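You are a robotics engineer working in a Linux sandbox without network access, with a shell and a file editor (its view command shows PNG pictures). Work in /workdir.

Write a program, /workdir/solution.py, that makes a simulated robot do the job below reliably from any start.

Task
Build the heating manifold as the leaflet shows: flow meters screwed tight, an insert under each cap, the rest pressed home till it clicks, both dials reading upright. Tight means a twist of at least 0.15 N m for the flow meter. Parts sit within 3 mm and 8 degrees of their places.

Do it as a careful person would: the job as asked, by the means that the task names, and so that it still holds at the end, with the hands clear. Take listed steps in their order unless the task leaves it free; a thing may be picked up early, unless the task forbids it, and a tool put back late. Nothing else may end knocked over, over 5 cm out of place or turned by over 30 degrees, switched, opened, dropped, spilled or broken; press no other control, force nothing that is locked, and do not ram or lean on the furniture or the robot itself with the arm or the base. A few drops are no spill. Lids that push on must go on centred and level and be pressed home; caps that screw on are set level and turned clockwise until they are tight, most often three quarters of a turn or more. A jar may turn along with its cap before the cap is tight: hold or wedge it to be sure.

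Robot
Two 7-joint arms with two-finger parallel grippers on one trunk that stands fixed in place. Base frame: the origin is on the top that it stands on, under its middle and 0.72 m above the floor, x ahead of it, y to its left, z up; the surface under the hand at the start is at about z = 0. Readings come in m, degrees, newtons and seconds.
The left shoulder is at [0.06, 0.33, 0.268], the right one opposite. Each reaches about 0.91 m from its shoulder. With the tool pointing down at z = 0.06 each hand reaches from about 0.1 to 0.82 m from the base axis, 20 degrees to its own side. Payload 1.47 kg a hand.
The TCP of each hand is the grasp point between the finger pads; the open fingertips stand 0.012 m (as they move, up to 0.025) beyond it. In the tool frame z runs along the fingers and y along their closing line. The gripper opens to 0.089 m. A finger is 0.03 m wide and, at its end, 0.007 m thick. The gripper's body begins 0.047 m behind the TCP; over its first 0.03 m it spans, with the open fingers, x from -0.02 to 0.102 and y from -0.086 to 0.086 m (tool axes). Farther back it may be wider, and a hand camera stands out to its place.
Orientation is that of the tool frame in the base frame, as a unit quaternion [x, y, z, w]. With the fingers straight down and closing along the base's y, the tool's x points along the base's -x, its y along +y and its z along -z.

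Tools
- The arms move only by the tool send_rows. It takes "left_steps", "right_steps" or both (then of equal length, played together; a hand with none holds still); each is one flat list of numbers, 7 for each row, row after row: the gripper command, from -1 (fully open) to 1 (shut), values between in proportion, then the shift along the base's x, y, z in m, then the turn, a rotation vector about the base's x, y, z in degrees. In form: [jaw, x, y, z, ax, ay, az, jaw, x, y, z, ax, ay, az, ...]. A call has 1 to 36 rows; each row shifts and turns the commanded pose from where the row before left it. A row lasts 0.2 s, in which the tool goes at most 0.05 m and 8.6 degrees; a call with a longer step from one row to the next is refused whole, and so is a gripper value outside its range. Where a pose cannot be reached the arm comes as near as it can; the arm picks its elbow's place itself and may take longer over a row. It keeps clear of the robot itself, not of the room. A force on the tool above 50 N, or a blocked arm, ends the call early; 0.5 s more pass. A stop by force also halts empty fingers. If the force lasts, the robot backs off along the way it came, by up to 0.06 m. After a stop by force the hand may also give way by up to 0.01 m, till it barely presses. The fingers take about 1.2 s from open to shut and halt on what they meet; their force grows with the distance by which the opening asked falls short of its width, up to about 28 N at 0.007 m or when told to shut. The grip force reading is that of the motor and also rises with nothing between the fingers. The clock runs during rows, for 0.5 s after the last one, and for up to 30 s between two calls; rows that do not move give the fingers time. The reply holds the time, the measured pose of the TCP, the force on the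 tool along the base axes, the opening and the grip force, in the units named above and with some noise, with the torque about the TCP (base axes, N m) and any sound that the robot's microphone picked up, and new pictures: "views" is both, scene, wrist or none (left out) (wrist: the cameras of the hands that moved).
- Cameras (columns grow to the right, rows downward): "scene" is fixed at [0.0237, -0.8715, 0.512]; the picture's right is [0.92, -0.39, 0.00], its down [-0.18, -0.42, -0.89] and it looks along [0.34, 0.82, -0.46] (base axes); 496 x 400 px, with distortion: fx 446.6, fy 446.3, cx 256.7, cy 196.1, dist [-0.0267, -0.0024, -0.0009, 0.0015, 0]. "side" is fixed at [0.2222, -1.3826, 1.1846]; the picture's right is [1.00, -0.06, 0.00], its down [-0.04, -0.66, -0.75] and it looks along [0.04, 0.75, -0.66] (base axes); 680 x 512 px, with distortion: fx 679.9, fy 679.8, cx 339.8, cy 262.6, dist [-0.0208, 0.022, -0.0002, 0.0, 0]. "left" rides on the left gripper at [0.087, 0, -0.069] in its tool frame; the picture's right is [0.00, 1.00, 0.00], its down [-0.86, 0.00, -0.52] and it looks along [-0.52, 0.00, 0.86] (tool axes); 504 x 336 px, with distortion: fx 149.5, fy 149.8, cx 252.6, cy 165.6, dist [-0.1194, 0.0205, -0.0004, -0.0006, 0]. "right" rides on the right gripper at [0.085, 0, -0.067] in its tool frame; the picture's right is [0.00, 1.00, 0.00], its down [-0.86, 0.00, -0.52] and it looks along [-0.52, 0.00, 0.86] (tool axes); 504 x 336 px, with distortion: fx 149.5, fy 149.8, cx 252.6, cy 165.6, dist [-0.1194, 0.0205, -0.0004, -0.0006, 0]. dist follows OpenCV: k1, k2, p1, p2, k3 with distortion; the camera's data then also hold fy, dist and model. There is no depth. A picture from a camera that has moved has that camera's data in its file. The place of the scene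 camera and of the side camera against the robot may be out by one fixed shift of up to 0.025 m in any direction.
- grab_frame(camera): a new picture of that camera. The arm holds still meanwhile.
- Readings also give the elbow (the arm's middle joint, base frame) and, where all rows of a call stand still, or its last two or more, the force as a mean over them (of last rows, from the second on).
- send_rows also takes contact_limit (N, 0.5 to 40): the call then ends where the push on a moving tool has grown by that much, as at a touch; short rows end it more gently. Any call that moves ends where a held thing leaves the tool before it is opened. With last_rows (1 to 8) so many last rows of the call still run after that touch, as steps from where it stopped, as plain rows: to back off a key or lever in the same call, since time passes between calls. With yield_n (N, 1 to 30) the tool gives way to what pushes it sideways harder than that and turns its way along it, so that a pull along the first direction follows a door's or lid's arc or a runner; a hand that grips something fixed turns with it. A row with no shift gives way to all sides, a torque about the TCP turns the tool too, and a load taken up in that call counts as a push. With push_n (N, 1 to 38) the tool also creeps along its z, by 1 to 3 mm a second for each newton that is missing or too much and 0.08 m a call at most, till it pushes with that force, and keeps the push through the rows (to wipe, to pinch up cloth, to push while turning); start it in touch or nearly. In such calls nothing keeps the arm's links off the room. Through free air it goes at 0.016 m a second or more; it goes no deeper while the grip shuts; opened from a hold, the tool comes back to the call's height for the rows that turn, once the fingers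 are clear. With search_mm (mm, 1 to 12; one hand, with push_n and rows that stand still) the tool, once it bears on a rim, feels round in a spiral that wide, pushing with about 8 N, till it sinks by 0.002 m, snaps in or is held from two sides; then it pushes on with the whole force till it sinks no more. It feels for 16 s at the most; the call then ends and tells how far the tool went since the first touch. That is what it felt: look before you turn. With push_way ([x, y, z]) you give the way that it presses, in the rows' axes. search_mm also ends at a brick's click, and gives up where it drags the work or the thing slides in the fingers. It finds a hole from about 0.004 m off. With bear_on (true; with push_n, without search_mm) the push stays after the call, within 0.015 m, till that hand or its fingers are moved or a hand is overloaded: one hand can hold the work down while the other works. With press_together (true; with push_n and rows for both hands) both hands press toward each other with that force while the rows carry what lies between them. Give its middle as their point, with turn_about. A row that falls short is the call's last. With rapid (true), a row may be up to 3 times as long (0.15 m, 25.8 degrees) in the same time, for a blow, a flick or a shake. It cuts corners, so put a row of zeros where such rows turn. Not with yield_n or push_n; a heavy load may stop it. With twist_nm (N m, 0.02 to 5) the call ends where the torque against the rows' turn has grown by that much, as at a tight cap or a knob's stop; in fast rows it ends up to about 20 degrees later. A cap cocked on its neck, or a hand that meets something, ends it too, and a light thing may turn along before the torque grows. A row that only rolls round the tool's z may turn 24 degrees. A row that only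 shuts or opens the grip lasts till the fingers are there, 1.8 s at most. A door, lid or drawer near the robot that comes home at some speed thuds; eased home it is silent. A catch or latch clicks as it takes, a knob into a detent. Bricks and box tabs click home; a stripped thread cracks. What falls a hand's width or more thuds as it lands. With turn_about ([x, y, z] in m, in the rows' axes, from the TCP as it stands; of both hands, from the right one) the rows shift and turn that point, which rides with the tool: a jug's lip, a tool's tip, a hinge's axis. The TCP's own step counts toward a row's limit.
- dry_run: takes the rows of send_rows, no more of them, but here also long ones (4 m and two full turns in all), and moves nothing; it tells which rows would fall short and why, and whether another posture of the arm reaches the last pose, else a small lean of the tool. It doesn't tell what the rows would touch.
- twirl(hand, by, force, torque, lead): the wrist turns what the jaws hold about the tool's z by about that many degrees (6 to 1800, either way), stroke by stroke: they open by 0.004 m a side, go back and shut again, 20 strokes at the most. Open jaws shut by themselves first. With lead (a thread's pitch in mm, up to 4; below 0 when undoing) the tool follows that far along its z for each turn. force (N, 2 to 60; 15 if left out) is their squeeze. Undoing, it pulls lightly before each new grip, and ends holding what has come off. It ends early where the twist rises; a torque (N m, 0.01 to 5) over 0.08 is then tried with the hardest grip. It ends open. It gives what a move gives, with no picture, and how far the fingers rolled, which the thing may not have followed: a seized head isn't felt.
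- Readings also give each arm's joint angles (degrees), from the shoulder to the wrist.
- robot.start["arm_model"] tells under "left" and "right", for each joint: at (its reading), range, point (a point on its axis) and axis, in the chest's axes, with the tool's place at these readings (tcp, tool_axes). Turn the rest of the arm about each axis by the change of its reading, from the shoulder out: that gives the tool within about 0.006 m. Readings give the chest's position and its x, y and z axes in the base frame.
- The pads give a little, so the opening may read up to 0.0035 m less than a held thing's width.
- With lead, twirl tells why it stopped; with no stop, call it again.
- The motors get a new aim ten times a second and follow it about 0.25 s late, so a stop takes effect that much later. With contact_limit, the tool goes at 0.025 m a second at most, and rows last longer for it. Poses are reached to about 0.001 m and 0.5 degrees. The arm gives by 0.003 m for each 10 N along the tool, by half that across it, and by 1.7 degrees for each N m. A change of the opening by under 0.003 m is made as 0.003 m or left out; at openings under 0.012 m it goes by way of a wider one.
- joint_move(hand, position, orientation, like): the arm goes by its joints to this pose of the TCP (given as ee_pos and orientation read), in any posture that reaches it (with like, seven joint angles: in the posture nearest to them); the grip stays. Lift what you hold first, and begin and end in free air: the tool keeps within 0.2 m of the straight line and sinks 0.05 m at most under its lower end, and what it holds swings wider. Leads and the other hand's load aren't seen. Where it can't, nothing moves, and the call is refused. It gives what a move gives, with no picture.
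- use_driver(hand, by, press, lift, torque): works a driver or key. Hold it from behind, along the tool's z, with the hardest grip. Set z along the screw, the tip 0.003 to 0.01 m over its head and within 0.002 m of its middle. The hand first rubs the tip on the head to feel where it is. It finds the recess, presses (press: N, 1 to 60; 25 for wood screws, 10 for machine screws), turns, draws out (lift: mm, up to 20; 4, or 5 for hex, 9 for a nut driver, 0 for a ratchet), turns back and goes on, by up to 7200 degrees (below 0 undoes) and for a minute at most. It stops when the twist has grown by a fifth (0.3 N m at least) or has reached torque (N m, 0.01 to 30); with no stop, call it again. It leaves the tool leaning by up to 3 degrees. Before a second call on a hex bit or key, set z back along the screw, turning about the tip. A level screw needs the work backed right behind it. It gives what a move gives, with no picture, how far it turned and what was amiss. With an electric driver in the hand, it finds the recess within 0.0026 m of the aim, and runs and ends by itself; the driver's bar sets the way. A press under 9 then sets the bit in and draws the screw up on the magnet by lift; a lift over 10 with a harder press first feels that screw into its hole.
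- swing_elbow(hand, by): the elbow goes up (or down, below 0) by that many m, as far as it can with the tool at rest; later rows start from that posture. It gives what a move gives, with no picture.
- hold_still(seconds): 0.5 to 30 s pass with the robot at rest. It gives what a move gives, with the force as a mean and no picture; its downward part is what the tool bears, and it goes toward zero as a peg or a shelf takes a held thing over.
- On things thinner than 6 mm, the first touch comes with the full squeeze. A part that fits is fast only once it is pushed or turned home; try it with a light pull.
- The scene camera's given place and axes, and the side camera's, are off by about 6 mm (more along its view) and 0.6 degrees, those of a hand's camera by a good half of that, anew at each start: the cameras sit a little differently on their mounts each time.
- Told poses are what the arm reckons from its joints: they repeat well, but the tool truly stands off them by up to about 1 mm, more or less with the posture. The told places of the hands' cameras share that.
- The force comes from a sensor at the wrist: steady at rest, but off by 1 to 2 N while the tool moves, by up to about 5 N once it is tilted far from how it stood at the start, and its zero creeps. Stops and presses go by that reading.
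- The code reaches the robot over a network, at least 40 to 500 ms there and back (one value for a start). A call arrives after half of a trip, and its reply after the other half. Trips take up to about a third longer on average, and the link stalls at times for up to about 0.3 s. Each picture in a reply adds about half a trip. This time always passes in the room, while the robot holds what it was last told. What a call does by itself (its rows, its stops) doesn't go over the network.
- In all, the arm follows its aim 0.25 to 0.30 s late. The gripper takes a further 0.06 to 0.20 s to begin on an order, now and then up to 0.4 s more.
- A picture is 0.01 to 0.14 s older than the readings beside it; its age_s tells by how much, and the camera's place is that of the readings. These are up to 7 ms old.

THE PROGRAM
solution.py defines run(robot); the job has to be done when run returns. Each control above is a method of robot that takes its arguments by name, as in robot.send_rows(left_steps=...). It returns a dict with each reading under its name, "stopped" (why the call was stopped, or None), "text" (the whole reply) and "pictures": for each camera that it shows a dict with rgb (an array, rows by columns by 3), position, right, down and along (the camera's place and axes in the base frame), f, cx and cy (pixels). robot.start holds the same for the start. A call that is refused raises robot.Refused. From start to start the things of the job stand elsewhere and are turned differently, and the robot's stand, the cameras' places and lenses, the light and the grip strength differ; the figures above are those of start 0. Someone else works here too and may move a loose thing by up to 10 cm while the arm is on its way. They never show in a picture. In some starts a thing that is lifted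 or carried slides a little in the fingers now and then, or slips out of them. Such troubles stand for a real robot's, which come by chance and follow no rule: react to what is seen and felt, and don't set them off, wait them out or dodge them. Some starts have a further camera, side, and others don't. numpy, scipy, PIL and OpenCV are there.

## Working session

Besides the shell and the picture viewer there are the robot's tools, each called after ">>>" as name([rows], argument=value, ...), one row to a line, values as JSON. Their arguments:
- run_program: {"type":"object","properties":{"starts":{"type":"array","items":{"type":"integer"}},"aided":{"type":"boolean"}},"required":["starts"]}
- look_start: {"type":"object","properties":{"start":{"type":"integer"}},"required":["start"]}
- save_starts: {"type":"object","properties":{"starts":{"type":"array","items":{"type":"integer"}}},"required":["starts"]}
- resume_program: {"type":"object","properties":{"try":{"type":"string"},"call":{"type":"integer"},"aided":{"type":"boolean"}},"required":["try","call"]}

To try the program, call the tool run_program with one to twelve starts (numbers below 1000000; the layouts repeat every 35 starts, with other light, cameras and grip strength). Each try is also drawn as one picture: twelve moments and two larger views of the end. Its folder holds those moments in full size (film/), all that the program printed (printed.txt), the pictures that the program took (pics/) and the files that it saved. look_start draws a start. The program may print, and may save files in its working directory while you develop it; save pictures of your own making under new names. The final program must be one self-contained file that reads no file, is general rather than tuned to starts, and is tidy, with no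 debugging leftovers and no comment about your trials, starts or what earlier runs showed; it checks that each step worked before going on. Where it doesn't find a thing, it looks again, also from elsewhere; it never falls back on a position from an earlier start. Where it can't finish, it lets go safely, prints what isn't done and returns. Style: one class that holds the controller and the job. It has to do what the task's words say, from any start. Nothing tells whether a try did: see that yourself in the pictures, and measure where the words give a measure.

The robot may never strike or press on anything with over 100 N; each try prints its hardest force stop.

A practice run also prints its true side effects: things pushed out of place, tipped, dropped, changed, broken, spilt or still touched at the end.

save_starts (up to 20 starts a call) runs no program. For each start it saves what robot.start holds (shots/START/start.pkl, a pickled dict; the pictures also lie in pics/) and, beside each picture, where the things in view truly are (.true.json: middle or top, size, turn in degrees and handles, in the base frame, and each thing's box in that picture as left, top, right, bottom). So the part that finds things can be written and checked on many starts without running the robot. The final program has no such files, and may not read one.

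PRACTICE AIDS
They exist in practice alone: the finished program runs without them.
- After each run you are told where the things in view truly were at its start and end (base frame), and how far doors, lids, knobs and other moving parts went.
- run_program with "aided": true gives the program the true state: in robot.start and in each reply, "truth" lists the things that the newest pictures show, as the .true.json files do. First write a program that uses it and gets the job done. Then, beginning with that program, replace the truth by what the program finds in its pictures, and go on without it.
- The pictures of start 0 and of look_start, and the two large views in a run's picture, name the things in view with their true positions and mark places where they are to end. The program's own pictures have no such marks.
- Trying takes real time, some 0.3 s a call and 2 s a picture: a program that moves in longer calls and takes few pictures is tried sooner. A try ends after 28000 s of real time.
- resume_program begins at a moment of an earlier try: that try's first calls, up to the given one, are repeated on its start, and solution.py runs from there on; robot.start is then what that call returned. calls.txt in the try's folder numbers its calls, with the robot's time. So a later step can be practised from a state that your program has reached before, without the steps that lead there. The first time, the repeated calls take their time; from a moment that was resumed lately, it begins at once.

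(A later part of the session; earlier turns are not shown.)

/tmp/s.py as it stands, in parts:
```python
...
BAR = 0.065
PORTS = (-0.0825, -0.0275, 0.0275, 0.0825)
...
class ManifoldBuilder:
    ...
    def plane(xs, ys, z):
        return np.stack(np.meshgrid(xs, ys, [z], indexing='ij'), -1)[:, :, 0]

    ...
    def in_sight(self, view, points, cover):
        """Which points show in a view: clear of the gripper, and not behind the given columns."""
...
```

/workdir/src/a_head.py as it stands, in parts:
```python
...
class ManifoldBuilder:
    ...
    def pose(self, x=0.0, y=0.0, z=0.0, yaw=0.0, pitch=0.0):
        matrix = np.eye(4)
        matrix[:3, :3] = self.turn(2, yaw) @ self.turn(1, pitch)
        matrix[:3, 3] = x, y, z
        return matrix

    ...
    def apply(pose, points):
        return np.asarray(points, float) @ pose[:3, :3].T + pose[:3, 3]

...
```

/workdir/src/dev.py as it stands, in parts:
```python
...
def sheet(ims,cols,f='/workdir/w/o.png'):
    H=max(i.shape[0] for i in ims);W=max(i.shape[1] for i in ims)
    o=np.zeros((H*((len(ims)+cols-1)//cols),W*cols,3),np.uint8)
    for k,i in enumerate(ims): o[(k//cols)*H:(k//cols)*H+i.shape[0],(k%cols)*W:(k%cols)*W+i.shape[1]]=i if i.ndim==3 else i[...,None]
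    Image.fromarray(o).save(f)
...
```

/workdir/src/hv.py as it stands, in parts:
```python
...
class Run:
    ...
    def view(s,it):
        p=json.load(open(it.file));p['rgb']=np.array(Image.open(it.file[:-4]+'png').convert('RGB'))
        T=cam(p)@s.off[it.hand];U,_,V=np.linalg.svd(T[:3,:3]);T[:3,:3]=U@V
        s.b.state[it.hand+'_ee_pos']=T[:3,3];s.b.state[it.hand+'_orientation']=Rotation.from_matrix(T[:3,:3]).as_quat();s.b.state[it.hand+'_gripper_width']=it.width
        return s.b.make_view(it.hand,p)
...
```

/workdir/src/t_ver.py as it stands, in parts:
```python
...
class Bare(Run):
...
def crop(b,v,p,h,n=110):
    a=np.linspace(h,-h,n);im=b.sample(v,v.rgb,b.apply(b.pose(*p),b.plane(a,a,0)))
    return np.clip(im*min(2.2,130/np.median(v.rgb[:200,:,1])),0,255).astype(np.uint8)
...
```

>>> run_program(starts=[111,112,113,114,115,116,117,118,119,120,121,122])

```text
start 111: the program ran to its end; ended at 1180 s after 446 calls; force stops 0; side effects: none; picture: runs/033_start111/film.png
truly, at the start (base frame, m): valve insert middle [0.316, 0.335, 0.024], turned -56.0 degrees; valve insert middle [0.347, 0.289, 0.024], turned -56.0 degrees; valve insert middle [0.377, 0.243, 0.024], turned -56.0 degrees; valve insert middle [0.408, 0.198, 0.024], turned -56.0 degrees; flow meter middle [0.367, 0.368, 0.044], turned -56.0 degrees; blue valve cap middle [0.161, -0.364, 0.015], turned -65.0 degrees; flow meter middle [0.397, 0.322, 0.044], turned -56.0 degrees; blue valve cap middle [0.155, -0.223, 0.015], turned -98.0 degrees; flow meter middle [0.427, 0.276, 0.044], turned -56.0 degrees; blue valve cap middle [0.226, -0.354, 0.015], turned -121.0 degrees; flow meter middle [0.458, 0.231, 0.044], turned -56.0 degrees; blue valve cap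 middle [0.216, -0.268, 0.015], turned -87.0 degrees; air vent middle [0.384, -0.47, 0.043], turned -107.0 degrees; red thermometer middle [0.324, -0.452, 0.023], turned -107.0 degrees; red handle middle [0.459, -0.282, 0.01], turned -75.0 degrees; air vent middle [0.363, -0.539, 0.043], turned -107.0 degrees
truly, at the end (base frame, m): valve insert middle [0.258, -0.01, 0.083], turned -72.0 degrees; valve insert middle [0.258, -0.065, 0.083], turned -45.0 degrees; valve insert middle [0.258, -0.12, 0.083], turned -116.0 degrees; valve insert middle [0.258, -0.175, 0.083], turned -95.0 degrees; flow meter middle [0.388, -0.01, 0.097], turned -114.0 degrees; blue valve cap middle [0.258, -0.065, 0.09], turned -125.0 degrees; flow meter middle [0.388, -0.065, 0.097], turned -100.0 degrees; blue valve cap middle [0.258, -0.01, 0.09], turned 96.0 degrees; flow meter middle [0.388, -0.12, 0.097], turned -86.0 degrees; blue valve cap middle [0.258, -0.12, 0.09], turned -91.0 degrees; flow meter middle [0.388, -0.175, 0.097], turned -84.0 degrees; blue valve cap middle [0.258, -0.175, 0.09], turned -73.0 degrees; air vent middle [0.388, -0.238, 0.094], turned -62.0 degrees; red thermometer middle [0.388, 0.052, 0.082], turned -90.0 degrees; red handle middle [0.388, 0.115, 0.081], turned -90.0 degrees; air vent middle [0.258, -0.238, 0.094], turned -32.0 degrees

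start 112: the program ran to its end; ended at 1009 s after 371 calls; force stops 0; side effects: none; picture: runs/033_start112/film.png
truly, at the start (base frame, m): valve insert middle [0.231, 0.356, 0.024], turned -61.0 degrees; valve insert middle [0.258, 0.308, 0.024], turned -61.0 degrees; valve insert middle [0.284, 0.26, 0.024], turned -61.0 degrees; valve insert middle [0.311, 0.212, 0.024], turned -61.0 degrees; flow meter middle [0.284, 0.385, 0.044], turned -61.0 degrees; blue valve cap middle [0.167, -0.353, 0.015], turned -93.0 degrees; flow meter middle [0.31, 0.337, 0.044], turned -61.0 degrees; blue valve cap middle [0.172, -0.277, 0.015], turned -50.0 degrees; flow meter middle [0.337, 0.289, 0.044], turned -61.0 degrees; blue valve cap middle [0.244, -0.258, 0.015], turned -94.0 degrees; flow meter middle [0.364, 0.241, 0.044], turned -61.0 degrees; blue valve cap middle [0.3, -0.293, 0.015], turned -98.0 degrees; air vent middle [0.334, -0.451, 0.043], turned -101.0 degrees; red thermometer middle [0.273, -0.439, 0.023], turned -101.0 degrees; red handle middle [0.371, -0.242, 0.01], turned -83.0 degrees; air vent middle [0.321, -0.521, 0.043], turned -101.0 degrees
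truly, at the end (base frame, m): valve insert middle [0.258, 0.04, 0.083], turned -136.0 degrees; valve insert middle [0.258, -0.015, 0.083], turned -120.0 degrees; valve insert middle [0.258, -0.07, 0.083], turned -107.0 degrees; valve insert middle [0.258, -0.125, 0.083], turned -91.0 degrees; flow meter middle [0.388, 0.04, 0.097], turned -119.0 degrees; blue valve cap middle [0.258, -0.015, 0.09], turned -164.0 degrees; flow meter middle [0.388, -0.015, 0.097], turned -90.0 degrees; blue valve cap middle [0.258, 0.04, 0.09], turned -110.0 degrees; flow meter middle [0.388, -0.07, 0.097], turned -89.0 degrees; blue valve cap middle [0.258, -0.125, 0.09], turned -78.0 degrees; flow meter middle [0.388, -0.125, 0.097], turned -119.0 degrees; blue valve cap middle [0.258, -0.07, 0.09], turned -99.0 degrees; air vent middle [0.388, -0.188, 0.094], turned -56.0 degrees; red thermometer middle [0.388, 0.102, 0.082], turned -90.0 degrees; red handle middle [0.388, 0.165, 0.081], turned -90.0 degrees; air vent middle [0.258, -0.188, 0.094], turned -26.0 degrees

start 113: the program ran to its end; ended at 1103 s after 411 calls; force stops 0; side effects: none; picture: runs/033_start113/film.png
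truly, at the start (base frame, m): valve insert middle [0.2, 0.657, 0.024], turned -111.0 degrees; valve insert middle [0.18, 0.606, 0.024], turned -111.0 degrees; valve insert middle [0.16, 0.554, 0.024], turned -111.0 degrees; valve insert middle [0.139, 0.503, 0.024], turned -111.0 degrees; flow meter middle [0.256, 0.635, 0.044], turned -111.0 degrees; blue valve cap middle [0.23, -0.076, 0.015], turned -118.0 degrees; flow meter middle [0.236, 0.584, 0.044], turned -111.0 degrees; blue valve cap middle [0.243, -0.016, 0.015], turned -76.0 degrees; flow meter middle [0.215, 0.532, 0.044], turned -111.0 degrees; blue valve cap middle [0.318, -0.076, 0.015], turned -84.0 degrees; flow meter middle [0.195, 0.481, 0.044], turned -111.0 degrees; blue valve cap middle [0.309, -0.001, 0.015], turned -70.0 degrees; air vent middle [0.325, -0.148, 0.043], turned -79.0 degrees; red thermometer middle [0.265, -0.16, 0.023], turned -79.0 degrees; red handle middle [0.375, -0.01, 0.01], turned -90.0 degrees; air vent middle [0.339, -0.219, 0.043], turned -79.0 degrees
truly, at the end (base frame, m): valve insert middle [0.258, 0.125, 0.083], turned 145.0 degrees; valve insert middle [0.258, 0.18, 0.083], turned 130.0 degrees; valve insert middle [0.258, 0.235, 0.083], turned -21.0 degrees; valve insert middle [0.258, 0.29, 0.083], turned -171.0 degrees; flow meter middle [0.388, 0.125, 0.097], turned 145.0 degrees; blue valve cap middle [0.258, 0.235, 0.09], turned -88.0 degrees; flow meter middle [0.388, 0.18, 0.097], turned 157.0 degrees; blue valve cap middle [0.258, 0.18, 0.09], turned -75.0 degrees; flow meter middle [0.388, 0.235, 0.097], turned -171.0 degrees; blue valve cap middle [0.258, 0.29, 0.09], turned -55.0 degrees; flow meter middle [0.388, 0.29, 0.097], turned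 54.0 degrees; blue valve cap middle [0.258, 0.125, 0.09], turned -54.0 degrees; air vent middle [0.388, 0.062, 0.094], turned -49.0 degrees; red thermometer middle [0.388, 0.352, 0.082], turned -89.0 degrees; red handle middle [0.388, 0.415, 0.081], turned -90.0 degrees; air vent middle [0.258, 0.062, 0.094], turned -33.0 degrees

start 114: the program ran to its end; ended at 998 s after 382 calls; force stops 0; side effects: none; picture: runs/033_start114/film.png
truly, at the start (base frame, m): valve insert middle [0.209, 0.743, 0.024], turned -127.0 degrees; valve insert middle [0.176, 0.699, 0.024], turned -127.0 degrees; valve insert middle [0.142, 0.655, 0.024], turned -127.0 degrees; valve insert middle [0.109, 0.611, 0.024], turned -127.0 degrees; flow meter middle [0.257, 0.707, 0.044], turned -127.0 degrees; blue valve cap middle [0.147, 0.109, 0.015], turned -109.0 degrees; flow meter middle [0.223, 0.663, 0.044], turned -127.0 degrees; blue valve cap middle [0.213, 0.071, 0.015], turned -87.0 degrees; flow meter middle [0.19, 0.619, 0.044], turned -127.0 degrees; blue valve cap middle [0.277, 0.0, 0.015], turned -114.0 degrees; flow meter middle [0.157, 0.575, 0.044], turned -127.0 degrees; blue valve cap middle [0.425, 0.094, 0.015], turned -110.0 degrees; air vent middle [0.401, -0.071, 0.043], turned -95.0 degrees; red thermometer middle [0.339, -0.066, 0.023], turned -95.0 degrees; red handle middle [0.364, 0.007, 0.01], turned -106.0 degrees; air vent middle [0.394, -0.143, 0.043], turned -95.0 degrees
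truly, at the end (base frame, m): valve insert middle [0.258, 0.39, 0.083], turned 173.0 degrees; valve insert middle [0.258, 0.225, 0.083], turned 128.0 degrees; valve insert middle [0.258, 0.28, 0.083], turned 159.0 degrees; valve insert middle [0.258, 0.335, 0.083], turned 158.0 degrees; flow meter middle [0.388, 0.225, 0.097], turned 161.0 degrees; blue valve cap middle [0.258, 0.335, 0.09], turned -124.0 degrees; flow meter middle [0.388, 0.28, 0.097], turned 176.0 degrees; blue valve cap middle [0.258, 0.28, 0.09], turned -87.0 degrees; flow meter middle [0.388, 0.335, 0.097], turned 161.0 degrees; blue valve cap middle [0.258, 0.39, 0.09], turned 126.0 degrees; flow meter middle [0.388, 0.39, 0.097], turned 175.0 degrees; blue valve cap middle [0.258, 0.225, 0.09], turned -109.0 degrees; air vent middle [0.388, 0.162, 0.094], turned -79.0 degrees; red thermometer middle [0.388, 0.452, 0.082], turned -89.0 degrees; red handle middle [0.388, 0.515, 0.081], turned -90.0 degrees; air vent middle [0.258, 0.162, 0.094], turned -49.0 degrees

start 115: the program ran to its end; ended at 1058 s after 399 calls; force stops 0; side effects: none; picture: runs/033_start115/film.png
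truly, at the start (base frame, m): valve insert middle [0.254, 0.372, 0.024], turned -75.0 degrees; valve insert middle [0.268, 0.319, 0.024], turned -75.0 degrees; valve insert middle [0.283, 0.266, 0.024], turned -75.0 degrees; valve insert middle [0.297, 0.213, 0.024], turned -75.0 degrees; flow meter middle [0.311, 0.388, 0.044], turned -75.0 degrees; blue valve cap middle [0.119, -0.163, 0.015], turned -69.0 degrees; flow meter middle [0.326, 0.335, 0.044], turned -75.0 degrees; blue valve cap middle [0.208, -0.182, 0.015], turned -107.0 degrees; flow meter middle [0.34, 0.282, 0.044], turned -75.0 degrees; blue valve cap middle [0.26, -0.311, 0.015], turned -107.0 degrees; flow meter middle [0.355, 0.229, 0.044], turned -75.0 degrees; blue valve cap middle [0.282, -0.195, 0.015], turned -103.0 degrees; air vent middle [0.254, -0.378, 0.043], turned -75.0 degrees; red thermometer middle [0.194, -0.394, 0.023], turned -75.0 degrees; red handle middle [0.482, -0.236, 0.01], turned -105.0 degrees; air vent middle [0.272, -0.448, 0.043], turned -75.0 degrees
truly, at the end (base frame, m): valve insert middle [0.258, 0.035, 0.083], turned -90.0 degrees; valve insert middle [0.258, -0.02, 0.083], turned -105.0 degrees; valve insert middle [0.258, -0.075, 0.083], turned -90.0 degrees; flow meter middle [0.388, 0.035, 0.097], turned -135.0 degrees; blue valve cap middle [0.258, 0.09, 0.09], turned -159.0 degrees; flow meter middle [0.388, -0.02, 0.097], turned -133.0 degrees; blue valve cap middle [0.258, -0.02, 0.09], turned -77.0 degrees; flow meter middle [0.388, -0.075, 0.097], turned -119.0 degrees; blue valve cap middle [0.258, 0.035, 0.09], turned -93.0 degrees; flow meter middle [0.388, 0.09, 0.097], turned -104.0 degrees; blue valve cap middle [0.258, -0.075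, 0.09], turned -72.0 degrees; air vent middle [0.388, -0.138, 0.094], turned -60.0 degrees; red thermometer middle [0.388, 0.152, 0.082], turned -89.0 degrees; red handle middle [0.388, 0.215, 0.081], turned -90.0 degrees; air vent middle [0.258, -0.138, 0.094], turned 0.0 degrees; blue thermometer middle [0.258, 0.152, 0.082], turned -90.0 degrees

start 116: the program ran to its end; ended at 993 s after 383 calls; force stops 0; side effects: none; picture: runs/033_start116/film.png
truly, at the start (base frame, m): valve insert middle [0.149, 0.622, 0.024], turned -60.0 degrees; valve insert middle [0.176, 0.574, 0.024], turned -60.0 degrees; valve insert middle [0.204, 0.526, 0.024], turned -60.0 degrees; valve insert middle [0.232, 0.479, 0.024], turned -60.0 degrees; flow meter middle [0.201, 0.652, 0.044], turned -60.0 degrees; blue valve cap middle [0.125, 0.011, 0.015], turned -118.0 degrees; flow meter middle [0.228, 0.604, 0.044], turned -60.0 degrees; blue valve cap middle [0.36, 0.005, 0.015], turned -69.0 degrees; flow meter middle [0.256, 0.557, 0.044], turned -60.0 degrees; blue valve cap middle [0.187, -0.065, 0.015], turned -111.0 degrees; flow meter middle [0.283, 0.509, 0.044], turned -60.0 degrees; blue valve cap middle [0.266, -0.005, 0.015], turned -79.0 degrees; air vent middle [0.408, -0.185, 0.043], turned -104.0 degrees; red thermometer middle [0.348, -0.17, 0.023], turned -104.0 degrees; red handle middle [0.345, -0.083, 0.01], turned -83.0 degrees; air vent middle [0.39, -0.255, 0.043], turned -104.0 degrees
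truly, at the end (base frame, m): valve insert middle [0.258, 0.235, 0.083], turned -117.0 degrees; valve insert middle [0.258, 0.29, 0.083], turned -135.0 degrees; flow meter middle [0.388, 0.29, 0.097], turned -148.0 degrees; blue valve cap middle [0.258, 0.29, 0.09], turned -103.0 degrees; flow meter middle [0.388, 0.235, 0.097], turned -103.0 degrees; blue valve cap middle [0.258, 0.235, 0.09], turned -36.0 degrees; flow meter middle [0.388, 0.125, 0.097], turned -150.0 degrees; blue valve cap middle [0.258, 0.18, 0.09], turned -80.0 degrees; flow meter middle [0.388, 0.18, 0.097], turned -118.0 degrees; blue valve cap middle [0.258, 0.125, 0.09], turned -64.0 degrees; air vent middle [0.258, 0.062, 0.094], turned -75.0 degrees; red thermometer middle [0.388, 0.352, 0.082], turned -90.0 degrees; red handle middle [0.388, 0.415, 0.081], turned -90.0 degrees; air vent middle [0.388, 0.062, 0.094], turned -58.0 degrees; blue thermometer middle [0.258, 0.352, 0.082], turned -89.0 degrees; blue handle middle [0.258, 0.415, 0.081], turned -90.0 degrees

start 117: the program ran to its end; ended at 1016 s after 394 calls; force stops 0; side effects: none; picture: runs/033_start117/film.png
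truly, at the start (base frame, m): valve insert middle [0.22, 0.407, 0.024], turned -60.0 degrees; valve insert middle [0.248, 0.359, 0.024], turned -60.0 degrees; valve insert middle [0.275, 0.312, 0.024], turned -60.0 degrees; valve insert middle [0.303, 0.264, 0.024], turned -60.0 degrees; flow meter middle [0.272, 0.437, 0.044], turned -60.0 degrees; blue valve cap middle [0.105, -0.195, 0.015], turned -57.0 degrees; flow meter middle [0.3, 0.389, 0.044], turned -60.0 degrees; blue valve cap middle [0.12, -0.089, 0.015], turned -82.0 degrees; flow meter middle [0.327, 0.342, 0.044], turned -60.0 degrees; blue valve cap middle [0.217, -0.298, 0.015], turned -116.0 degrees; flow meter middle [0.355, 0.294, 0.044], turned -60.0 degrees; blue valve cap middle [0.313, -0.198, 0.015], turned -67.0 degrees; air vent middle [0.401, -0.383, 0.043], turned -110.0 degrees; red thermometer middle [0.343, -0.362, 0.023], turned -110.0 degrees; red handle middle [0.366, -0.276, 0.01], turned -99.0 degrees; air vent middle [0.376, -0.45, 0.043], turned -110.0 degrees
truly, at the end (base frame, m): valve insert middle [0.258, 0.09, 0.083], turned -142.0 degrees; valve insert middle [0.258, 0.035, 0.083], turned -115.0 degrees; valve insert middle [0.258, -0.02, 0.083], turned -120.0 degrees; valve insert middle [0.258, -0.075, 0.083], turned -88.0 degrees; flow meter middle [0.388, 0.09, 0.097], turned -133.0 degrees; blue valve cap middle [0.258, 0.09, 0.09], turned -179.0 degrees; flow meter middle [0.388, 0.035, 0.097], turned -102.0 degrees; blue valve cap middle [0.258, -0.075, 0.09], turned -67.0 degrees; flow meter middle [0.388, -0.02, 0.097], turned -117.0 degrees; blue valve cap middle [0.258, 0.035, 0.09], turned -102.0 degrees; flow meter middle [0.388, -0.075, 0.097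], turned -120.0 degrees; blue valve cap middle [0.258, -0.02, 0.09], turned -67.0 degrees; air vent middle [0.388, -0.138, 0.094], turned -65.0 degrees; red thermometer middle [0.388, 0.152, 0.082], turned -90.0 degrees; red handle middle [0.388, 0.215, 0.081], turned -90.0 degrees; air vent middle [0.258, -0.138, 0.094], turned -50.0 degrees

start 118: the program ran to its end; ended at 1006 s after 392 calls; force stops 0; side effects: none; picture: runs/033_start118/film.png
truly, at the start (base frame, m): valve insert middle [0.19, 0.67, 0.024], turned -124.0 degrees; valve insert middle [0.159, 0.624, 0.024], turned -124.0 degrees; valve insert middle [0.129, 0.578, 0.024], turned -124.0 degrees; valve insert middle [0.098, 0.532, 0.024], turned -124.0 degrees; flow meter middle [0.24, 0.636, 0.044], turned -124.0 degrees; blue valve cap middle [0.168, 0.135, 0.015], turned -94.0 degrees; flow meter middle [0.209, 0.59, 0.044], turned -124.0 degrees; blue valve cap middle [0.304, 0.148, 0.015], turned -89.0 degrees; flow meter middle [0.179, 0.545, 0.044], turned -124.0 degrees; blue valve cap middle [0.384, -0.022, 0.015], turned -89.0 degrees; flow meter middle [0.148, 0.499, 0.044], turned -124.0 degrees; blue valve cap middle [0.176, 0.069, 0.015], turned -53.0 degrees; air vent middle [0.297, -0.051, 0.043], turned -74.0 degrees; red thermometer middle [0.237, -0.069, 0.023], turned -74.0 degrees; red handle middle [0.366, 0.093, 0.01], turned -105.0 degrees; air vent middle [0.317, -0.121, 0.043], turned -74.0 degrees
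truly, at the end (base frame, m): valve insert middle [0.258, 0.225, 0.083], turned 161.0 degrees; valve insert middle [0.258, 0.28, 0.083], turned 165.0 degrees; valve insert middle [0.258, 0.335, 0.083], turned -177.0 degrees; valve insert middle [0.258, 0.39, 0.083], turned 176.0 degrees; flow meter middle [0.388, 0.225, 0.097], turned 135.0 degrees; blue valve cap middle [0.258, 0.28, 0.09], turned -94.0 degrees; flow meter middle [0.388, 0.28, 0.097], turned 179.0 degrees; blue valve cap middle [0.258, 0.39, 0.09], turned -149.0 degrees; flow meter middle [0.388, 0.335, 0.097], turned 163.0 degrees; blue valve cap middle [0.258, 0.225, 0.09], turned -59.0 degrees; flow meter middle [0.388, 0.39, 0.097], turned 38.0 degrees; blue valve cap middle [0.258, 0.335, 0.09], turned -53.0 degrees; air vent middle [0.388, 0.162, 0.094], turned -59.0 degrees; red thermometer middle [0.388, 0.452, 0.082], turned -90.0 degrees; red handle middle [0.388, 0.515, 0.081], turned -90.0 degrees; air vent middle [0.258, 0.162, 0.094], turned -29.0 degrees

start 119: the program ran to its end; ended at 1051 s after 377 calls; force stops 0; side effects: none; picture: runs/033_start119/film.png
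truly, at the start (base frame, m): valve insert middle [0.227, 0.737, 0.024], turned -69.0 degrees; valve insert middle [0.247, 0.685, 0.024], turned -69.0 degrees; valve insert middle [0.267, 0.634, 0.024], turned -69.0 degrees; valve insert middle [0.288, 0.583, 0.024], turned -69.0 degrees; flow meter middle [0.283, 0.758, 0.044], turned -69.0 degrees; blue valve cap middle [0.128, 0.091, 0.015], turned -102.0 degrees; flow meter middle [0.303, 0.707, 0.044], turned -69.0 degrees; blue valve cap middle [0.224, 0.124, 0.015], turned -95.0 degrees; flow meter middle [0.323, 0.656, 0.044], turned -69.0 degrees; blue valve cap middle [0.333, 0.008, 0.015], turned -59.0 degrees; flow meter middle [0.343, 0.605, 0.044], turned -69.0 degrees; blue valve cap middle [0.343, 0.115, 0.015], turned -59.0 degrees; air vent middle [0.218, -0.054, 0.043], turned -60.0 degrees; red thermometer middle [0.164, -0.085, 0.023], turned -60.0 degrees; red handle middle [0.494, 0.159, 0.01], turned -112.0 degrees; air vent middle [0.254, -0.116, 0.043], turned -60.0 degrees
truly, at the end (base frame, m): valve insert middle [0.258, 0.39, 0.083], turned -99.0 degrees; valve insert middle [0.258, 0.335, 0.083], turned -128.0 degrees; valve insert middle [0.258, 0.28, 0.083], turned -128.0 degrees; valve insert middle [0.258, 0.225, 0.083], turned -129.0 degrees; flow meter middle [0.388, 0.39, 0.097], turned -128.0 degrees; blue valve cap middle [0.258, 0.39, 0.09], turned 108.0 degrees; flow meter middle [0.388, 0.335, 0.097], turned -128.0 degrees; blue valve cap middle [0.258, 0.28, 0.09], turned -65.0 degrees; flow meter middle [0.388, 0.225, 0.097], turned -140.0 degrees; blue valve cap middle [0.258, 0.335, 0.09], turned -44.0 degrees; flow meter middle [0.388, 0.28, 0.097], turned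 -128.0 degrees; blue valve cap middle [0.258, 0.225, 0.09], turned -59.0 degrees; air vent middle [0.388, 0.162, 0.094], turned -60.0 degrees; red thermometer middle [0.388, 0.452, 0.082], turned -91.0 degrees; red handle middle [0.388, 0.515, 0.081], turned -90.0 degrees; air vent middle [0.258, 0.162, 0.094], turned -44.0 degrees

start 120: the program ran to its end; ended at 1101 s after 408 calls; force stops 0; side effects: none; picture: runs/033_start120/film.png
truly, at the start (base frame, m): valve insert middle [0.169, 0.76, 0.024], turned -90.0 degrees; valve insert middle [0.169, 0.705, 0.024], turned -90.0 degrees; valve insert middle [0.168, 0.65, 0.024], turned -90.0 degrees; valve insert middle [0.168, 0.595, 0.024], turned -90.0 degrees; flow meter middle [0.229, 0.76, 0.044], turned -90.0 degrees; blue valve cap middle [0.179, 0.078, 0.015], turned -93.0 degrees; flow meter middle [0.229, 0.705, 0.044], turned -90.0 degrees; blue valve cap middle [0.113, 0.192, 0.015], turned -100.0 degrees; flow meter middle [0.228, 0.65, 0.044], turned -90.0 degrees; blue valve cap middle [0.41, 0.098, 0.015], turned -82.0 degrees; flow meter middle [0.228, 0.595, 0.044], turned -90.0 degrees; blue valve cap middle [0.321, 0.039, 0.015], turned -64.0 degrees; air vent middle [0.234, -0.09, 0.043], turned -106.0 degrees; red thermometer middle [0.175, -0.073, 0.023], turned -106.0 degrees; red handle middle [0.355, 0.111, 0.01], turned -70.0 degrees; air vent middle [0.215, -0.159, 0.043], turned -106.0 degrees
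truly, at the end (base frame, m): valve insert middle [0.258, 0.335, 0.083], turned -166.0 degrees; valve insert middle [0.258, 0.28, 0.083], turned 179.0 degrees; flow meter middle [0.388, 0.39, 0.097], turned -150.0 degrees; blue valve cap middle [0.258, 0.335, 0.09], turned -96.0 degrees; flow meter middle [0.388, 0.335, 0.097], turned -165.0 degrees; blue valve cap middle [0.258, 0.39, 0.09], turned -145.0 degrees; flow meter middle [0.388, 0.225, 0.097], turned -150.0 degrees; blue valve cap middle [0.258, 0.28, 0.09], turned -52.0 degrees; flow meter middle [0.388, 0.28, 0.097], turned -165.0 degrees; blue valve cap middle [0.258, 0.225, 0.09], turned -34.0 degrees; air vent middle [0.388, 0.162, 0.094], turned -91.0 degrees; red thermometer middle [0.388, 0.452, 0.082], turned -90.0 degrees; red handle middle [0.388, 0.515, 0.081], turned -90.0 degrees; air vent middle [0.258, 0.162, 0.094], turned -75.0 degrees; blue thermometer middle [0.258, 0.452, 0.082], turned -90.0 degrees; blue handle middle [0.258, 0.515, 0.081], turned -90.0 degrees

start 121: the program ran to its end; ended at 1122 s after 419 calls; force stops 0; side effects: none; picture: runs/033_start121/film.png
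truly, at the start (base frame, m): valve insert middle [0.193, 0.675, 0.024], turned -53.0 degrees; valve insert middle [0.226, 0.631, 0.024], turned -53.0 degrees; valve insert middle [0.259, 0.587, 0.024], turned -53.0 degrees; valve insert middle [0.292, 0.543, 0.024], turned -53.0 degrees; flow meter middle [0.241, 0.711, 0.044], turned -53.0 degrees; blue valve cap middle [0.187, 0.024, 0.015], turned -73.0 degrees; flow meter middle [0.274, 0.667, 0.044], turned -53.0 degrees; blue valve cap middle [0.173, 0.16, 0.015], turned -101.0 degrees; flow meter middle [0.307, 0.623, 0.044], turned -53.0 degrees; blue valve cap middle [0.296, 0.019, 0.015], turned -99.0 degrees; flow meter middle [0.34, 0.579, 0.044], turned -53.0 degrees; blue valve cap middle [0.289, 0.107, 0.015], turned -77.0 degrees; air vent middle [0.292, -0.098, 0.043], turned -118.0 degrees; red thermometer middle [0.237, -0.069, 0.023], turned -118.0 degrees; red handle middle [0.358, 0.018, 0.01], turned -113.0 degrees; air vent middle [0.258, -0.161, 0.043], turned -118.0 degrees
truly, at the end (base frame, m): valve insert middle [0.258, 0.335, 0.083], turned -113.0 degrees; valve insert middle [0.258, 0.28, 0.083], turned -114.0 degrees; valve insert middle [0.258, 0.225, 0.083], turned -128.0 degrees; valve insert middle [0.258, 0.39, 0.083], turned -53.0 degrees; flow meter middle [0.388, 0.39, 0.097], turned -98.0 degrees; blue valve cap middle [0.258, 0.39, 0.09], turned 61.0 degrees; flow meter middle [0.388, 0.335, 0.097], turned -109.0 degrees; blue valve cap middle [0.258, 0.335, 0.09], turned -130.0 degrees; flow meter middle [0.388, 0.225, 0.097], turned -128.0 degrees; blue valve cap middle [0.258, 0.28, 0.09], turned -100.0 degrees; flow meter middle [0.388, 0.28, 0.097], turned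 -96.0 degrees; blue valve cap middle [0.258, 0.225, 0.09], turned -62.0 degrees; air vent middle [0.388, 0.162, 0.094], turned -105.0 degrees; red thermometer middle [0.388, 0.452, 0.082], turned -90.0 degrees; red handle middle [0.388, 0.515, 0.081], turned -90.0 degrees; air vent middle [0.258, 0.162, 0.094], turned -103.0 degrees

start 122: the program ran to its end; ended at 1117 s after 406 calls; force stops 0; side effects: none; picture: runs/033_start122/film.png
truly, at the start (base frame, m): valve insert middle [0.265, 0.523, 0.024], turned -62.0 degrees; valve insert middle [0.291, 0.475, 0.024], turned -62.0 degrees; valve insert middle [0.316, 0.426, 0.024], turned -62.0 degrees; valve insert middle [0.342, 0.377, 0.024], turned -62.0 degrees; flow meter middle [0.319, 0.551, 0.044], turned -62.0 degrees; blue valve cap middle [0.167, -0.197, 0.015], turned -58.0 degrees; flow meter middle [0.344, 0.502, 0.044], turned -62.0 degrees; blue valve cap middle [0.13, -0.119, 0.015], turned -123.0 degrees; flow meter middle [0.37, 0.454, 0.044], turned -62.0 degrees; blue valve cap middle [0.273, -0.183, 0.015], turned -89.0 degrees; flow meter middle [0.395, 0.405, 0.044], turned -62.0 degrees; blue valve cap middle [0.17, -0.022, 0.015], turned -113.0 degrees; air vent middle [0.414, -0.25, 0.043], turned -79.0 degrees; red thermometer middle [0.353, -0.262, 0.023], turned -79.0 degrees; red handle middle [0.454, -0.128, 0.01], turned -116.0 degrees; air vent middle [0.428, -0.32, 0.043], turned -79.0 degrees
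truly, at the end (base frame, m): valve insert middle [0.258, 0.19, 0.083], turned -122.0 degrees; flow meter middle [0.388, 0.19, 0.097], turned -137.0 degrees; blue valve cap middle [0.258, 0.19, 0.09], turned -88.0 degrees; flow meter middle [0.388, 0.135, 0.097], turned -119.0 degrees; blue valve cap middle [0.258, 0.08, 0.09], turned -78.0 degrees; flow meter middle [0.388, 0.08, 0.097], turned -122.0 degrees; blue valve cap middle [0.258, 0.135, 0.09], turned -43.0 degrees; flow meter middle [0.388, 0.025, 0.097], turned -136.0 degrees; blue valve cap middle [0.258, 0.025, 0.09], turned -98.0 degrees; air vent middle [0.388, -0.038, 0.094], turned -64.0 degrees; red thermometer middle [0.388, 0.252, 0.082], turned -90.0 degrees; red handle middle [0.388, 0.315, 0.081], turned -90.0 degrees; air vent middle [0.258, -0.038, 0.094], turned -18.0 degrees; blue thermometer middle [0.258, 0.252, 0.082], turned -89.0 degrees; blue handle middle [0.258, 0.315, 0.081], turned -90.0 degrees
```

```bash
cd /workdir; md5sum solution.py; wc -c runs/033_*/printed.txt; cat runs/033_*/printed.txt; ls runs | tail -15; cat src/t_ver.py; cat src/t_ev2.py
```

```text
cb558da744b858ee6e796b6b15ee7832  solution.py
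0 runs/033_start111/printed.txt
0 runs/033_start112/printed.txt
0 runs/033_start113/printed.txt
0 runs/033_start114/printed.txt
0 runs/033_start115/printed.txt
0 runs/033_start116/printed.txt
0 runs/033_start117/printed.txt
0 runs/033_start118/printed.txt
0 runs/033_start119/printed.txt
0 runs/033_start120/printed.txt
0 runs/033_start121/printed.txt
0 runs/033_start122/printed.txt
0 total
032_start110
032_start98
032_start99
033_start111
033_start112
033_start113
033_start114
033_start115
033_start116
033_start117
033_start118
033_start119
033_start120
033_start121
033_start122
"""t_ver.py RUNGLOB : per run, each near port just before its cap went on, and the blue dial and handle at the end"""
from hv import *
class Bare(Run):
    def __init__(s,d):
        s.dir=d;s.n=int(d.split('start')[1]);s.b=b=ManifoldBuilder(Fake(s.n%35))
        s.off={h:np.linalg.inv(cam(b.robot.start['pictures'][h]))@b.tool(h) for h in MIRROR}
        pics=sorted((f for f in glob.glob(d+'/pics/*.json') if not os.path.basename(f).startswith('000') and 'true' not in f),key=lambda f:int(os.path.basename(f).split('_')[0]))
        s.items=[Record(file=f,hand=f[:-5].split('_')[-1],width=0.05) for f in pics]
        first=[s.view(it) for it in s.items[:8]]
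        b.manifold=b.spot_manifold(list(b.first_views.values()));b.calibrate(first)
def crop(b,v,p,h,n=110):
    a=np.linspace(h,-h,n);im=b.sample(v,v.rgb,b.apply(b.pose(*p),b.plane(a,a,0)))
    return np.clip(im*min(2.2,130/np.median(v.rgb[:200,:,1])),0,255).astype(np.uint8)
if __name__=='__main__':
  ims=[]
  for d in sorted(glob.glob('/workdir/runs/'+sys.argv[1]),key=lambda d:int(d.split('start')[1])):
    r=Bare(d);b=r.b;views=[r.view(it) for it in r.items];row=[]
    for y in PORTS:
        p=b.apply(b.manifold,(-BAR,y,0.0945));last=None
        for v in views:
            ring=b.apply(b.pose(*p),b.plane((-.005,0,.005),(-.005,0,.005),0))
            if np.linalg.norm(v.position-p)<0.17 and b.in_sight(v,ring.reshape(-1,3),None).all():
                c=b.sample(v,v.rgb,ring).reshape(-1,3).mean(0)
                if c[0]>c[2]*1.15 and c[1]>c[2]*1.1: last=v
        row.append(crop(b,last,p,0.024) if last else np.zeros((110,110,3),np.uint8))
    v=views[-1];out=[]
    for kind,y,h,z in(('thermometer',DIAL_SOCKET,0.024,0.099),('handle',SPINDLE,0.034,0.088)):
        seat=b.manifold@b.pose(-BAR,y,KINDS[kind].seat);m=b.measure(v,kind,'blue',seat,None,True)
        out.append(m and (round(float(np.linalg.norm((m.pose-seat)[:2,3]))*1000,1),round(float(b.yaw(m.pose)),1)))
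        row.append(crop(b,v,(*seat[:2,3],z),h))
    cv2.putText(row[0],str(r.n),(2,14),0,.5,(255,255,0),2);ims+=row
    print(r.n,'pictures',len(views),'blue dial, handle (mm, deg)',out)
  sheet(ims,12)
"""t_ev2.py RUNDIR:k,k,... : the k-th pictures"""
from t_ver import *
ims=[]
for arg in sys.argv[1:]:
    name,ks=arg.split(':');r=Bare('/workdir/runs/'+name.replace('_','_start'))
    for k in map(int,ks.split(',')):
        v=r.view(r.items[k]);im=draw(r.b,v,[],None,sc=1)[:,80:420].copy();cv2.putText(im,f'{name} #{k} {v.tool[:3,3].round(2)}',(2,12),0,.45,(255,255,0),1);ims.append(im)
sheet(ims,4)
```

```bash
cd /workdir/src; timeout 550 python t_ver.py '033_*'
```

```text
111 pictures 79 blue dial, handle (mm, deg) [(0.4, 0.1), (1.1, 0.4)]
112 pictures 67 blue dial, handle (mm, deg) [(0.4, 0.0), (0.8, 0.2)]
113 pictures 74 blue dial, handle (mm, deg) [(1.6, 0.0), (1.0, 0.5)]
114 pictures 67 blue dial, handle (mm, deg) [(3.2, -0.0), (2.6, 0.1)]
115 pictures 75 blue dial, handle (mm, deg) [(1.8, -0.0), (1.4, -0.2)]
116 pictures 67 blue dial, handle (mm, deg) [(1.3, 1.0), (0.7, 0.5)]
117 pictures 73 blue dial, handle (mm, deg) [(0.8, -0.1), (0.8, -0.5)]
118 pictures 66 blue dial, handle (mm, deg) [(1.6, -0.2), (2.0, 0.5)]
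119 pictures 67 blue dial, handle (mm, deg) [(0.5, 0.9), (1.2, -0.2)]
120 pictures 74 blue dial, handle (mm, deg) [(0.6, -0.0), (0.9, -0.0)]
121 pictures 76 blue dial, handle (mm, deg) [(4.4, 0.0), (3.7, 0.1)]
122 pictures 71 blue dial, handle (mm, deg) [(3.3, 1.9), (2.0, -0.5)]
```

```bash
cd /workdir; head -30 runs/033_start111/calls.txt; for d in runs/033_*; do echo $d; awk '{ s=$0; c="."; if (s ~ /grab_frame/) c="G"; else if (s ~ /joint_move/) c="j"; else if (s ~ /twirl/) c="T"; else if (s ~ /dry_run/) c=""; else if (s ~ /hold_still/) c="h"; printf "%s", c } END {print ""}' $d/calls.txt; done
```

```text
1 4.0 s joint_move
2 6.5 s joint_move
3 6.8 s grab_frame
4 10.4 s joint_move
5 10.6 s grab_frame
6 13.9 s joint_move
7 14.2 s grab_frame
8 18.7 s joint_move
9 19.0 s grab_frame
10 22.0 s joint_move
11 24.5 s joint_move
12 27.4 s joint_move
13 27.6 s grab_frame
14 31.2 s joint_move
15 31.5 s grab_frame
16 34.3 s joint_move
17 34.5 s grab_frame
18 39.7 s joint_move
19 40.0 s grab_frame
20 47.2 s joint_move
21 50.2 s joint_move
22 50.5 s grab_frame
23 53.8 s send_rows
24 56.7 s joint_move
25 58.9 s joint_move
26 59.2 s grab_frame
27 63.9 s send_rows
28 64.9 s send_rows
29 65.2 s grab_frame
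30 66.9 s send_rows
runs/033_start111
jjGjGjGjGjjjGjGjGjGjjG.jjG..G..jG.......T..jG..G..jG.......TT.j.jG.G..jjG.......TT..jjG..G..jjG.......TT..jjG..G..jjG........jjG..G..jjG.......jjG.G..jjGjGjGj.jj....jj....jGjGjGjj.j....jj....jGjjjGjG.jG..G..jjG.........jG.G..jG.......j.jjG..G..jjG.........jG.G..jjG........jG..G..jjG.......jjG.G..jjG.......jjGjj.jG..G..jG...........jG.G..jG...........jG.G..jjG..........G.jjG..G..jjG...........G.jjG..G..jjG............G.jjG..G..jjG...........Gj
runs/033_start112
jjGjGjGjGjjjGjGjGjG.jG.G..jjG.......TT..jG.G..jjG......TT..jjG.G..jjG........TT..jG.G..jjG........TT..jjG.G..jG.......jG.jG.G..jG.......jG.G..jG.......jG..G..jjG.........jjG..G..jjG........jG..G..jjG........jG.G..jjG.........jjG.G..jjG......j.jG.G..jG...........jG.G..jG...........jG.G..jjG...........G.jjG..G..jjG.........G.jjG..G..jjG..........G.jjG..G..jjG.........Gjj
runs/033_start113
jjGjGjGjGjjjGjGjGjG.jG..G..jjG........TT..jjG..G..jjG......TT..jjG.G..jjG........TT..jjjG..G..jjjjG........TT..jjG.G..jjG.........jjG.G..jG........jG..G..jjjGjGjG.j...jjj.....jGjGjG.jG..G..jjG........jjG..G..jjG........jjG.G..jjG.........jjG.G..jjG........jG.G..jjG.......j.jG.G..jjG.........jjG.G..jG...........jG.G..jG.......j.jjG.G..jjG..........G.jG.G..jjG......G.jjG.G..jjG.........G.jG.G..jjG.........Gj
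runs/033_start114
jjGjGjGjGjjjGjGjGjGjG.jG.G..jjG........TT..jjG.G..jjG........TT..jjG.G..jjG........TT..jjG.G..jjG.........TT..jjG..G..jjG........jG.G..jjG........jG..G..jjG........jG..G..jG.........jjG..G..jjG........jG.G..jjG......j.jjG.G..jjjG..........jjG.G..jjG.......jjG..G..jG.......jG.G..jG..........jj.jG.G..jjG..........G.jjG.G..jjG.........G.jjG.G..jjG...........G.jG..G..jjG...........Gj
runs/033_start115
..jjGjGjGjGjjGjGjGjG.jG.G..jjG......TT..jjG..G..jjG.........TT..jG.G..jjG.......TT..jGj.jjGjjjGjGjjjGjjjGjjGjGjG.G..jjG.......T..jjG..G..jG........jG..G..jjG........jG..G..jG........jG.G..jjG.......jjG.G..jjG.......jjG.G..jjG.......j.jjG..G..jG.......jjG.G..jjG........jG.G..jG.........j.jG.G..jG.........jjjGjjj.jjG..G..jjG......GjjG.G..jjG..........G.jjG.G..jjG...........G.jjG.G..jjG..........Gjj
runs/033_start116
jjGjGjGjGjjjGjGjGjGjG.jG.G..jjG.......TT..jjG.G..jjG.......TT..jjG.G..jjG.......T..jjG..G..jjG........TT..jjG..G..jjG........jjG.G..jjG........jG.G..jjG.........jjG.G..jjG.......jjG..G..jjG........jG.G..jjG........jG.G..jjG......j.jjG.G..jjG.........jjG..G..jjG...........jG..G..jG..........j.jjG..G..jjG........G.jjG.G..jjG..........G.jjG.G..jjG...........G.jjG..G..jjG...........Gj
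runs/033_start117
jjGjGjGjGjjjGjGjGjG.jG.G..jjG.........TT..jjG..G..jjG......TT..jG..G..jjG.......TT..jjG.G..jjG........TT..jjG.G..jG........jG.jG.G..jG........jG..G..jGjGjG.jG.G..jjG.........jG.G..jjG.......jjG.G..jjG........jG..G..jjG........jG..G..jjG.......jjG.G..jjG.......jjG.jG..G..jG...........jG..G..jG.........jG.G..jjG..........G.jjG.G..jjG...........G.jjG.G..jjG..........G.jjG.G..jjG.............Gjj
runs/033_start118
jjGjGjGjGjjjGjGjGjG.jG..G..jjG........TT..jjG..G..jjG.......TT..jjG.G..jjG........TT..jjjG..G..jjjjjG........TT..jjG..G..jjG........jG.G..jjG.........jjG..G..jjG.......jG..G..jjG........jjG..G..jG.......j.jjG..G..jjG.........jjG.G..jjG.......jjG.G..jjG.........jG.G..jG...........jG..G..jG..........jj.jjG.G..jjG.........G.jjG.G..jjG.........G.jjG..G..jjG..........G.jjG.G..jjG..........Gj
runs/033_start119
..jjGjGjGjGjjjGjGjGjGjG.jG.G..jjG.......TT..jjG..G..jjG........TT..jjG.G..jjG.......TT..jjG..G..jjG......TT..jjG..G..jjG.......jjG..G..jjG........jG..G..jG........jG..G..jG.........jjG.G..jG........j.jjG.G..jjG.......jjG.G..jjG.......jjG.G..jjG........jG.G..jG...........jG.G..jG.........jj.jjG.G..jjG.........G.jjG.G..jjG.........G.jjG.G..jjG..........G.jjG.G..jjG..........Gj
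runs/033_start120
..jjGjGjGjGjjjGjGjGjG.jG.G..jjG........TT..jjG.G..jjG.........TT..jG.G..jjG.......TT..jjG..G..jjG.......TT..jjG.G..jjG........jG.G..jjG.........jG.G..jG........jG..G..jGjGjG.jG.G..jG........jjG.G..jG.......j.jG..G..jjG........jjG.G..jjG........jjjG.G..jjjG.........jjG.G..jG.....jG.G..jG............jG.G..jG..........j.jjG..G..jjG.........G.jjG..G..jjG.........G.jjG.G..jjG..........G.jjG.G..jjG...........Gj
runs/033_start121
jjGjGjGjGjjjGjGjGjG.jG.G..jjG.......TT..jjG..G..jjG.......TT..jjG..G..jjGjGjG.jG..G..jjG........TT..jG.G..jjG........TT..jjG.G..jjG........jG.G..jjG........jG..G..jjG........jG..G..jjG........jjG.G..jjG.......j.jG.G..jjG.......jjG..G..jjjGjGjG.jG..G..jjG.........jjG.G..jjG...........jG..G..jG...........jG..G..jG...........jj.jjG..G..jjG.........G.jjG..G..jjG.........G.jjG.G..jjG...........G.jjG..G..jjjG..........Gj
runs/033_start122
jjGjGjGjGjjjGjGjGjGjG.jG.G..jjG.........TT..jjG.G..jjG.......TT..jjG..G..jjG........TT..jjG..G..jjG........TT..jjG..G..jjG........jjG.G..jjG.........jjG.G..jjG........jG.G..jG........jjG.G..jjG........jG.G..jjG.........jG.G..jjG........jG.G..jjG........jjG..G..jG....jjjG.jG..G..jG..........jG..G..jG...........jG.G..jjG...........G.jjG.G..jjG...........Gjj.jjjG.G..jjG..........Gj.jG.G..jjG...........Gjj
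```

View /workdir/w/o.png

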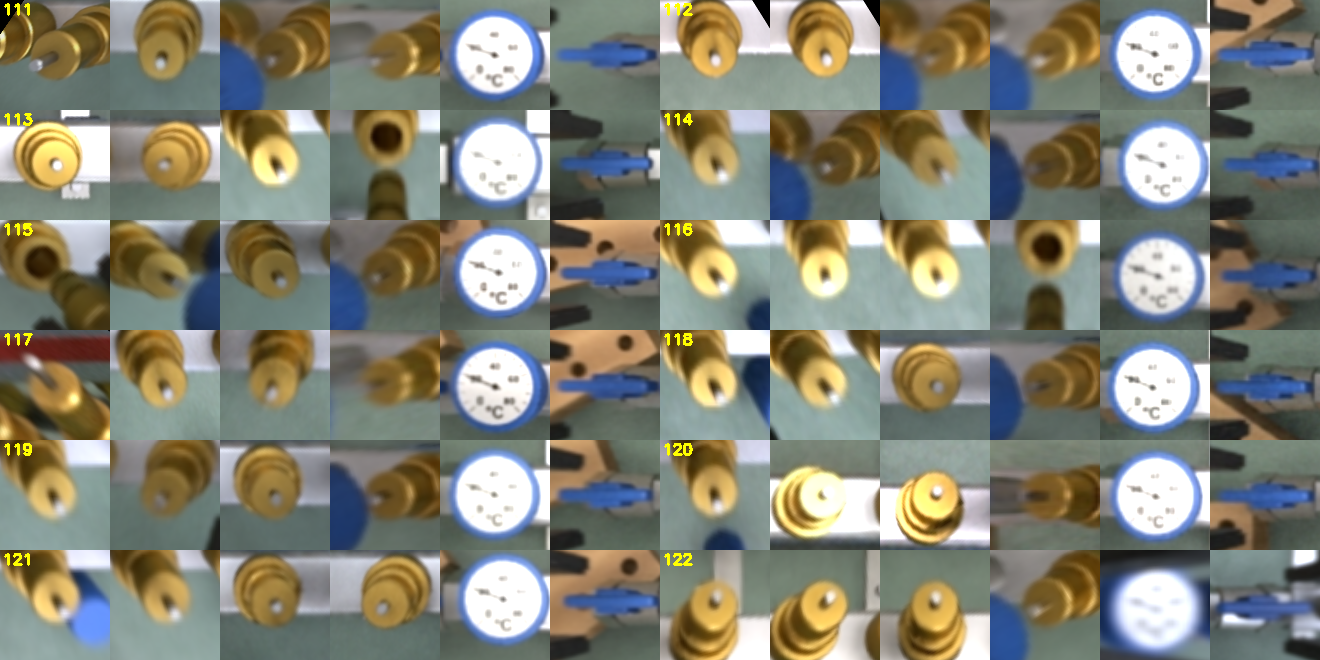

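```bash
cd /workdir/src; cat > t_ver3.py <<'EOF'
"""t_ver3.py RUN:port,... : every picture of one near port, in order"""
from t_ver import *
ims=[]
for arg in sys.argv[1:]:
    name,port=arg.split(':');r=Bare('/workdir/runs/'+name.replace('_','_start'));b=r.b
    p=b.apply(b.manifold,(-BAR,PORTS[int(port)],0.0945));row=[]
    for k,it in enumerate(r.items):
        v=r.view(it)
        ring=b.apply(b.pose(*p),b.plane((-.005,0,.005),(-.005,0,.005),0))
        if k>22 and np.linalg.norm(v.position-p)<0.30 and b.in_sight(v,ring.reshape(-1,3),None).all():
            im=crop(b,v,p,0.03);cv2.putText(im,f'{name[4:]} #{k}',(2,14),0,.5,(255,255,0),2);row.append(im)
    while len(row)%12: row.append(np.zeros((110,110,3),np.uint8))
    ims+=row
sheet(ims,12)
EOF
timeout 500 python t_ver3.py 033_113:3 033_115:0 033_116:3
```

```text
(no output)
```

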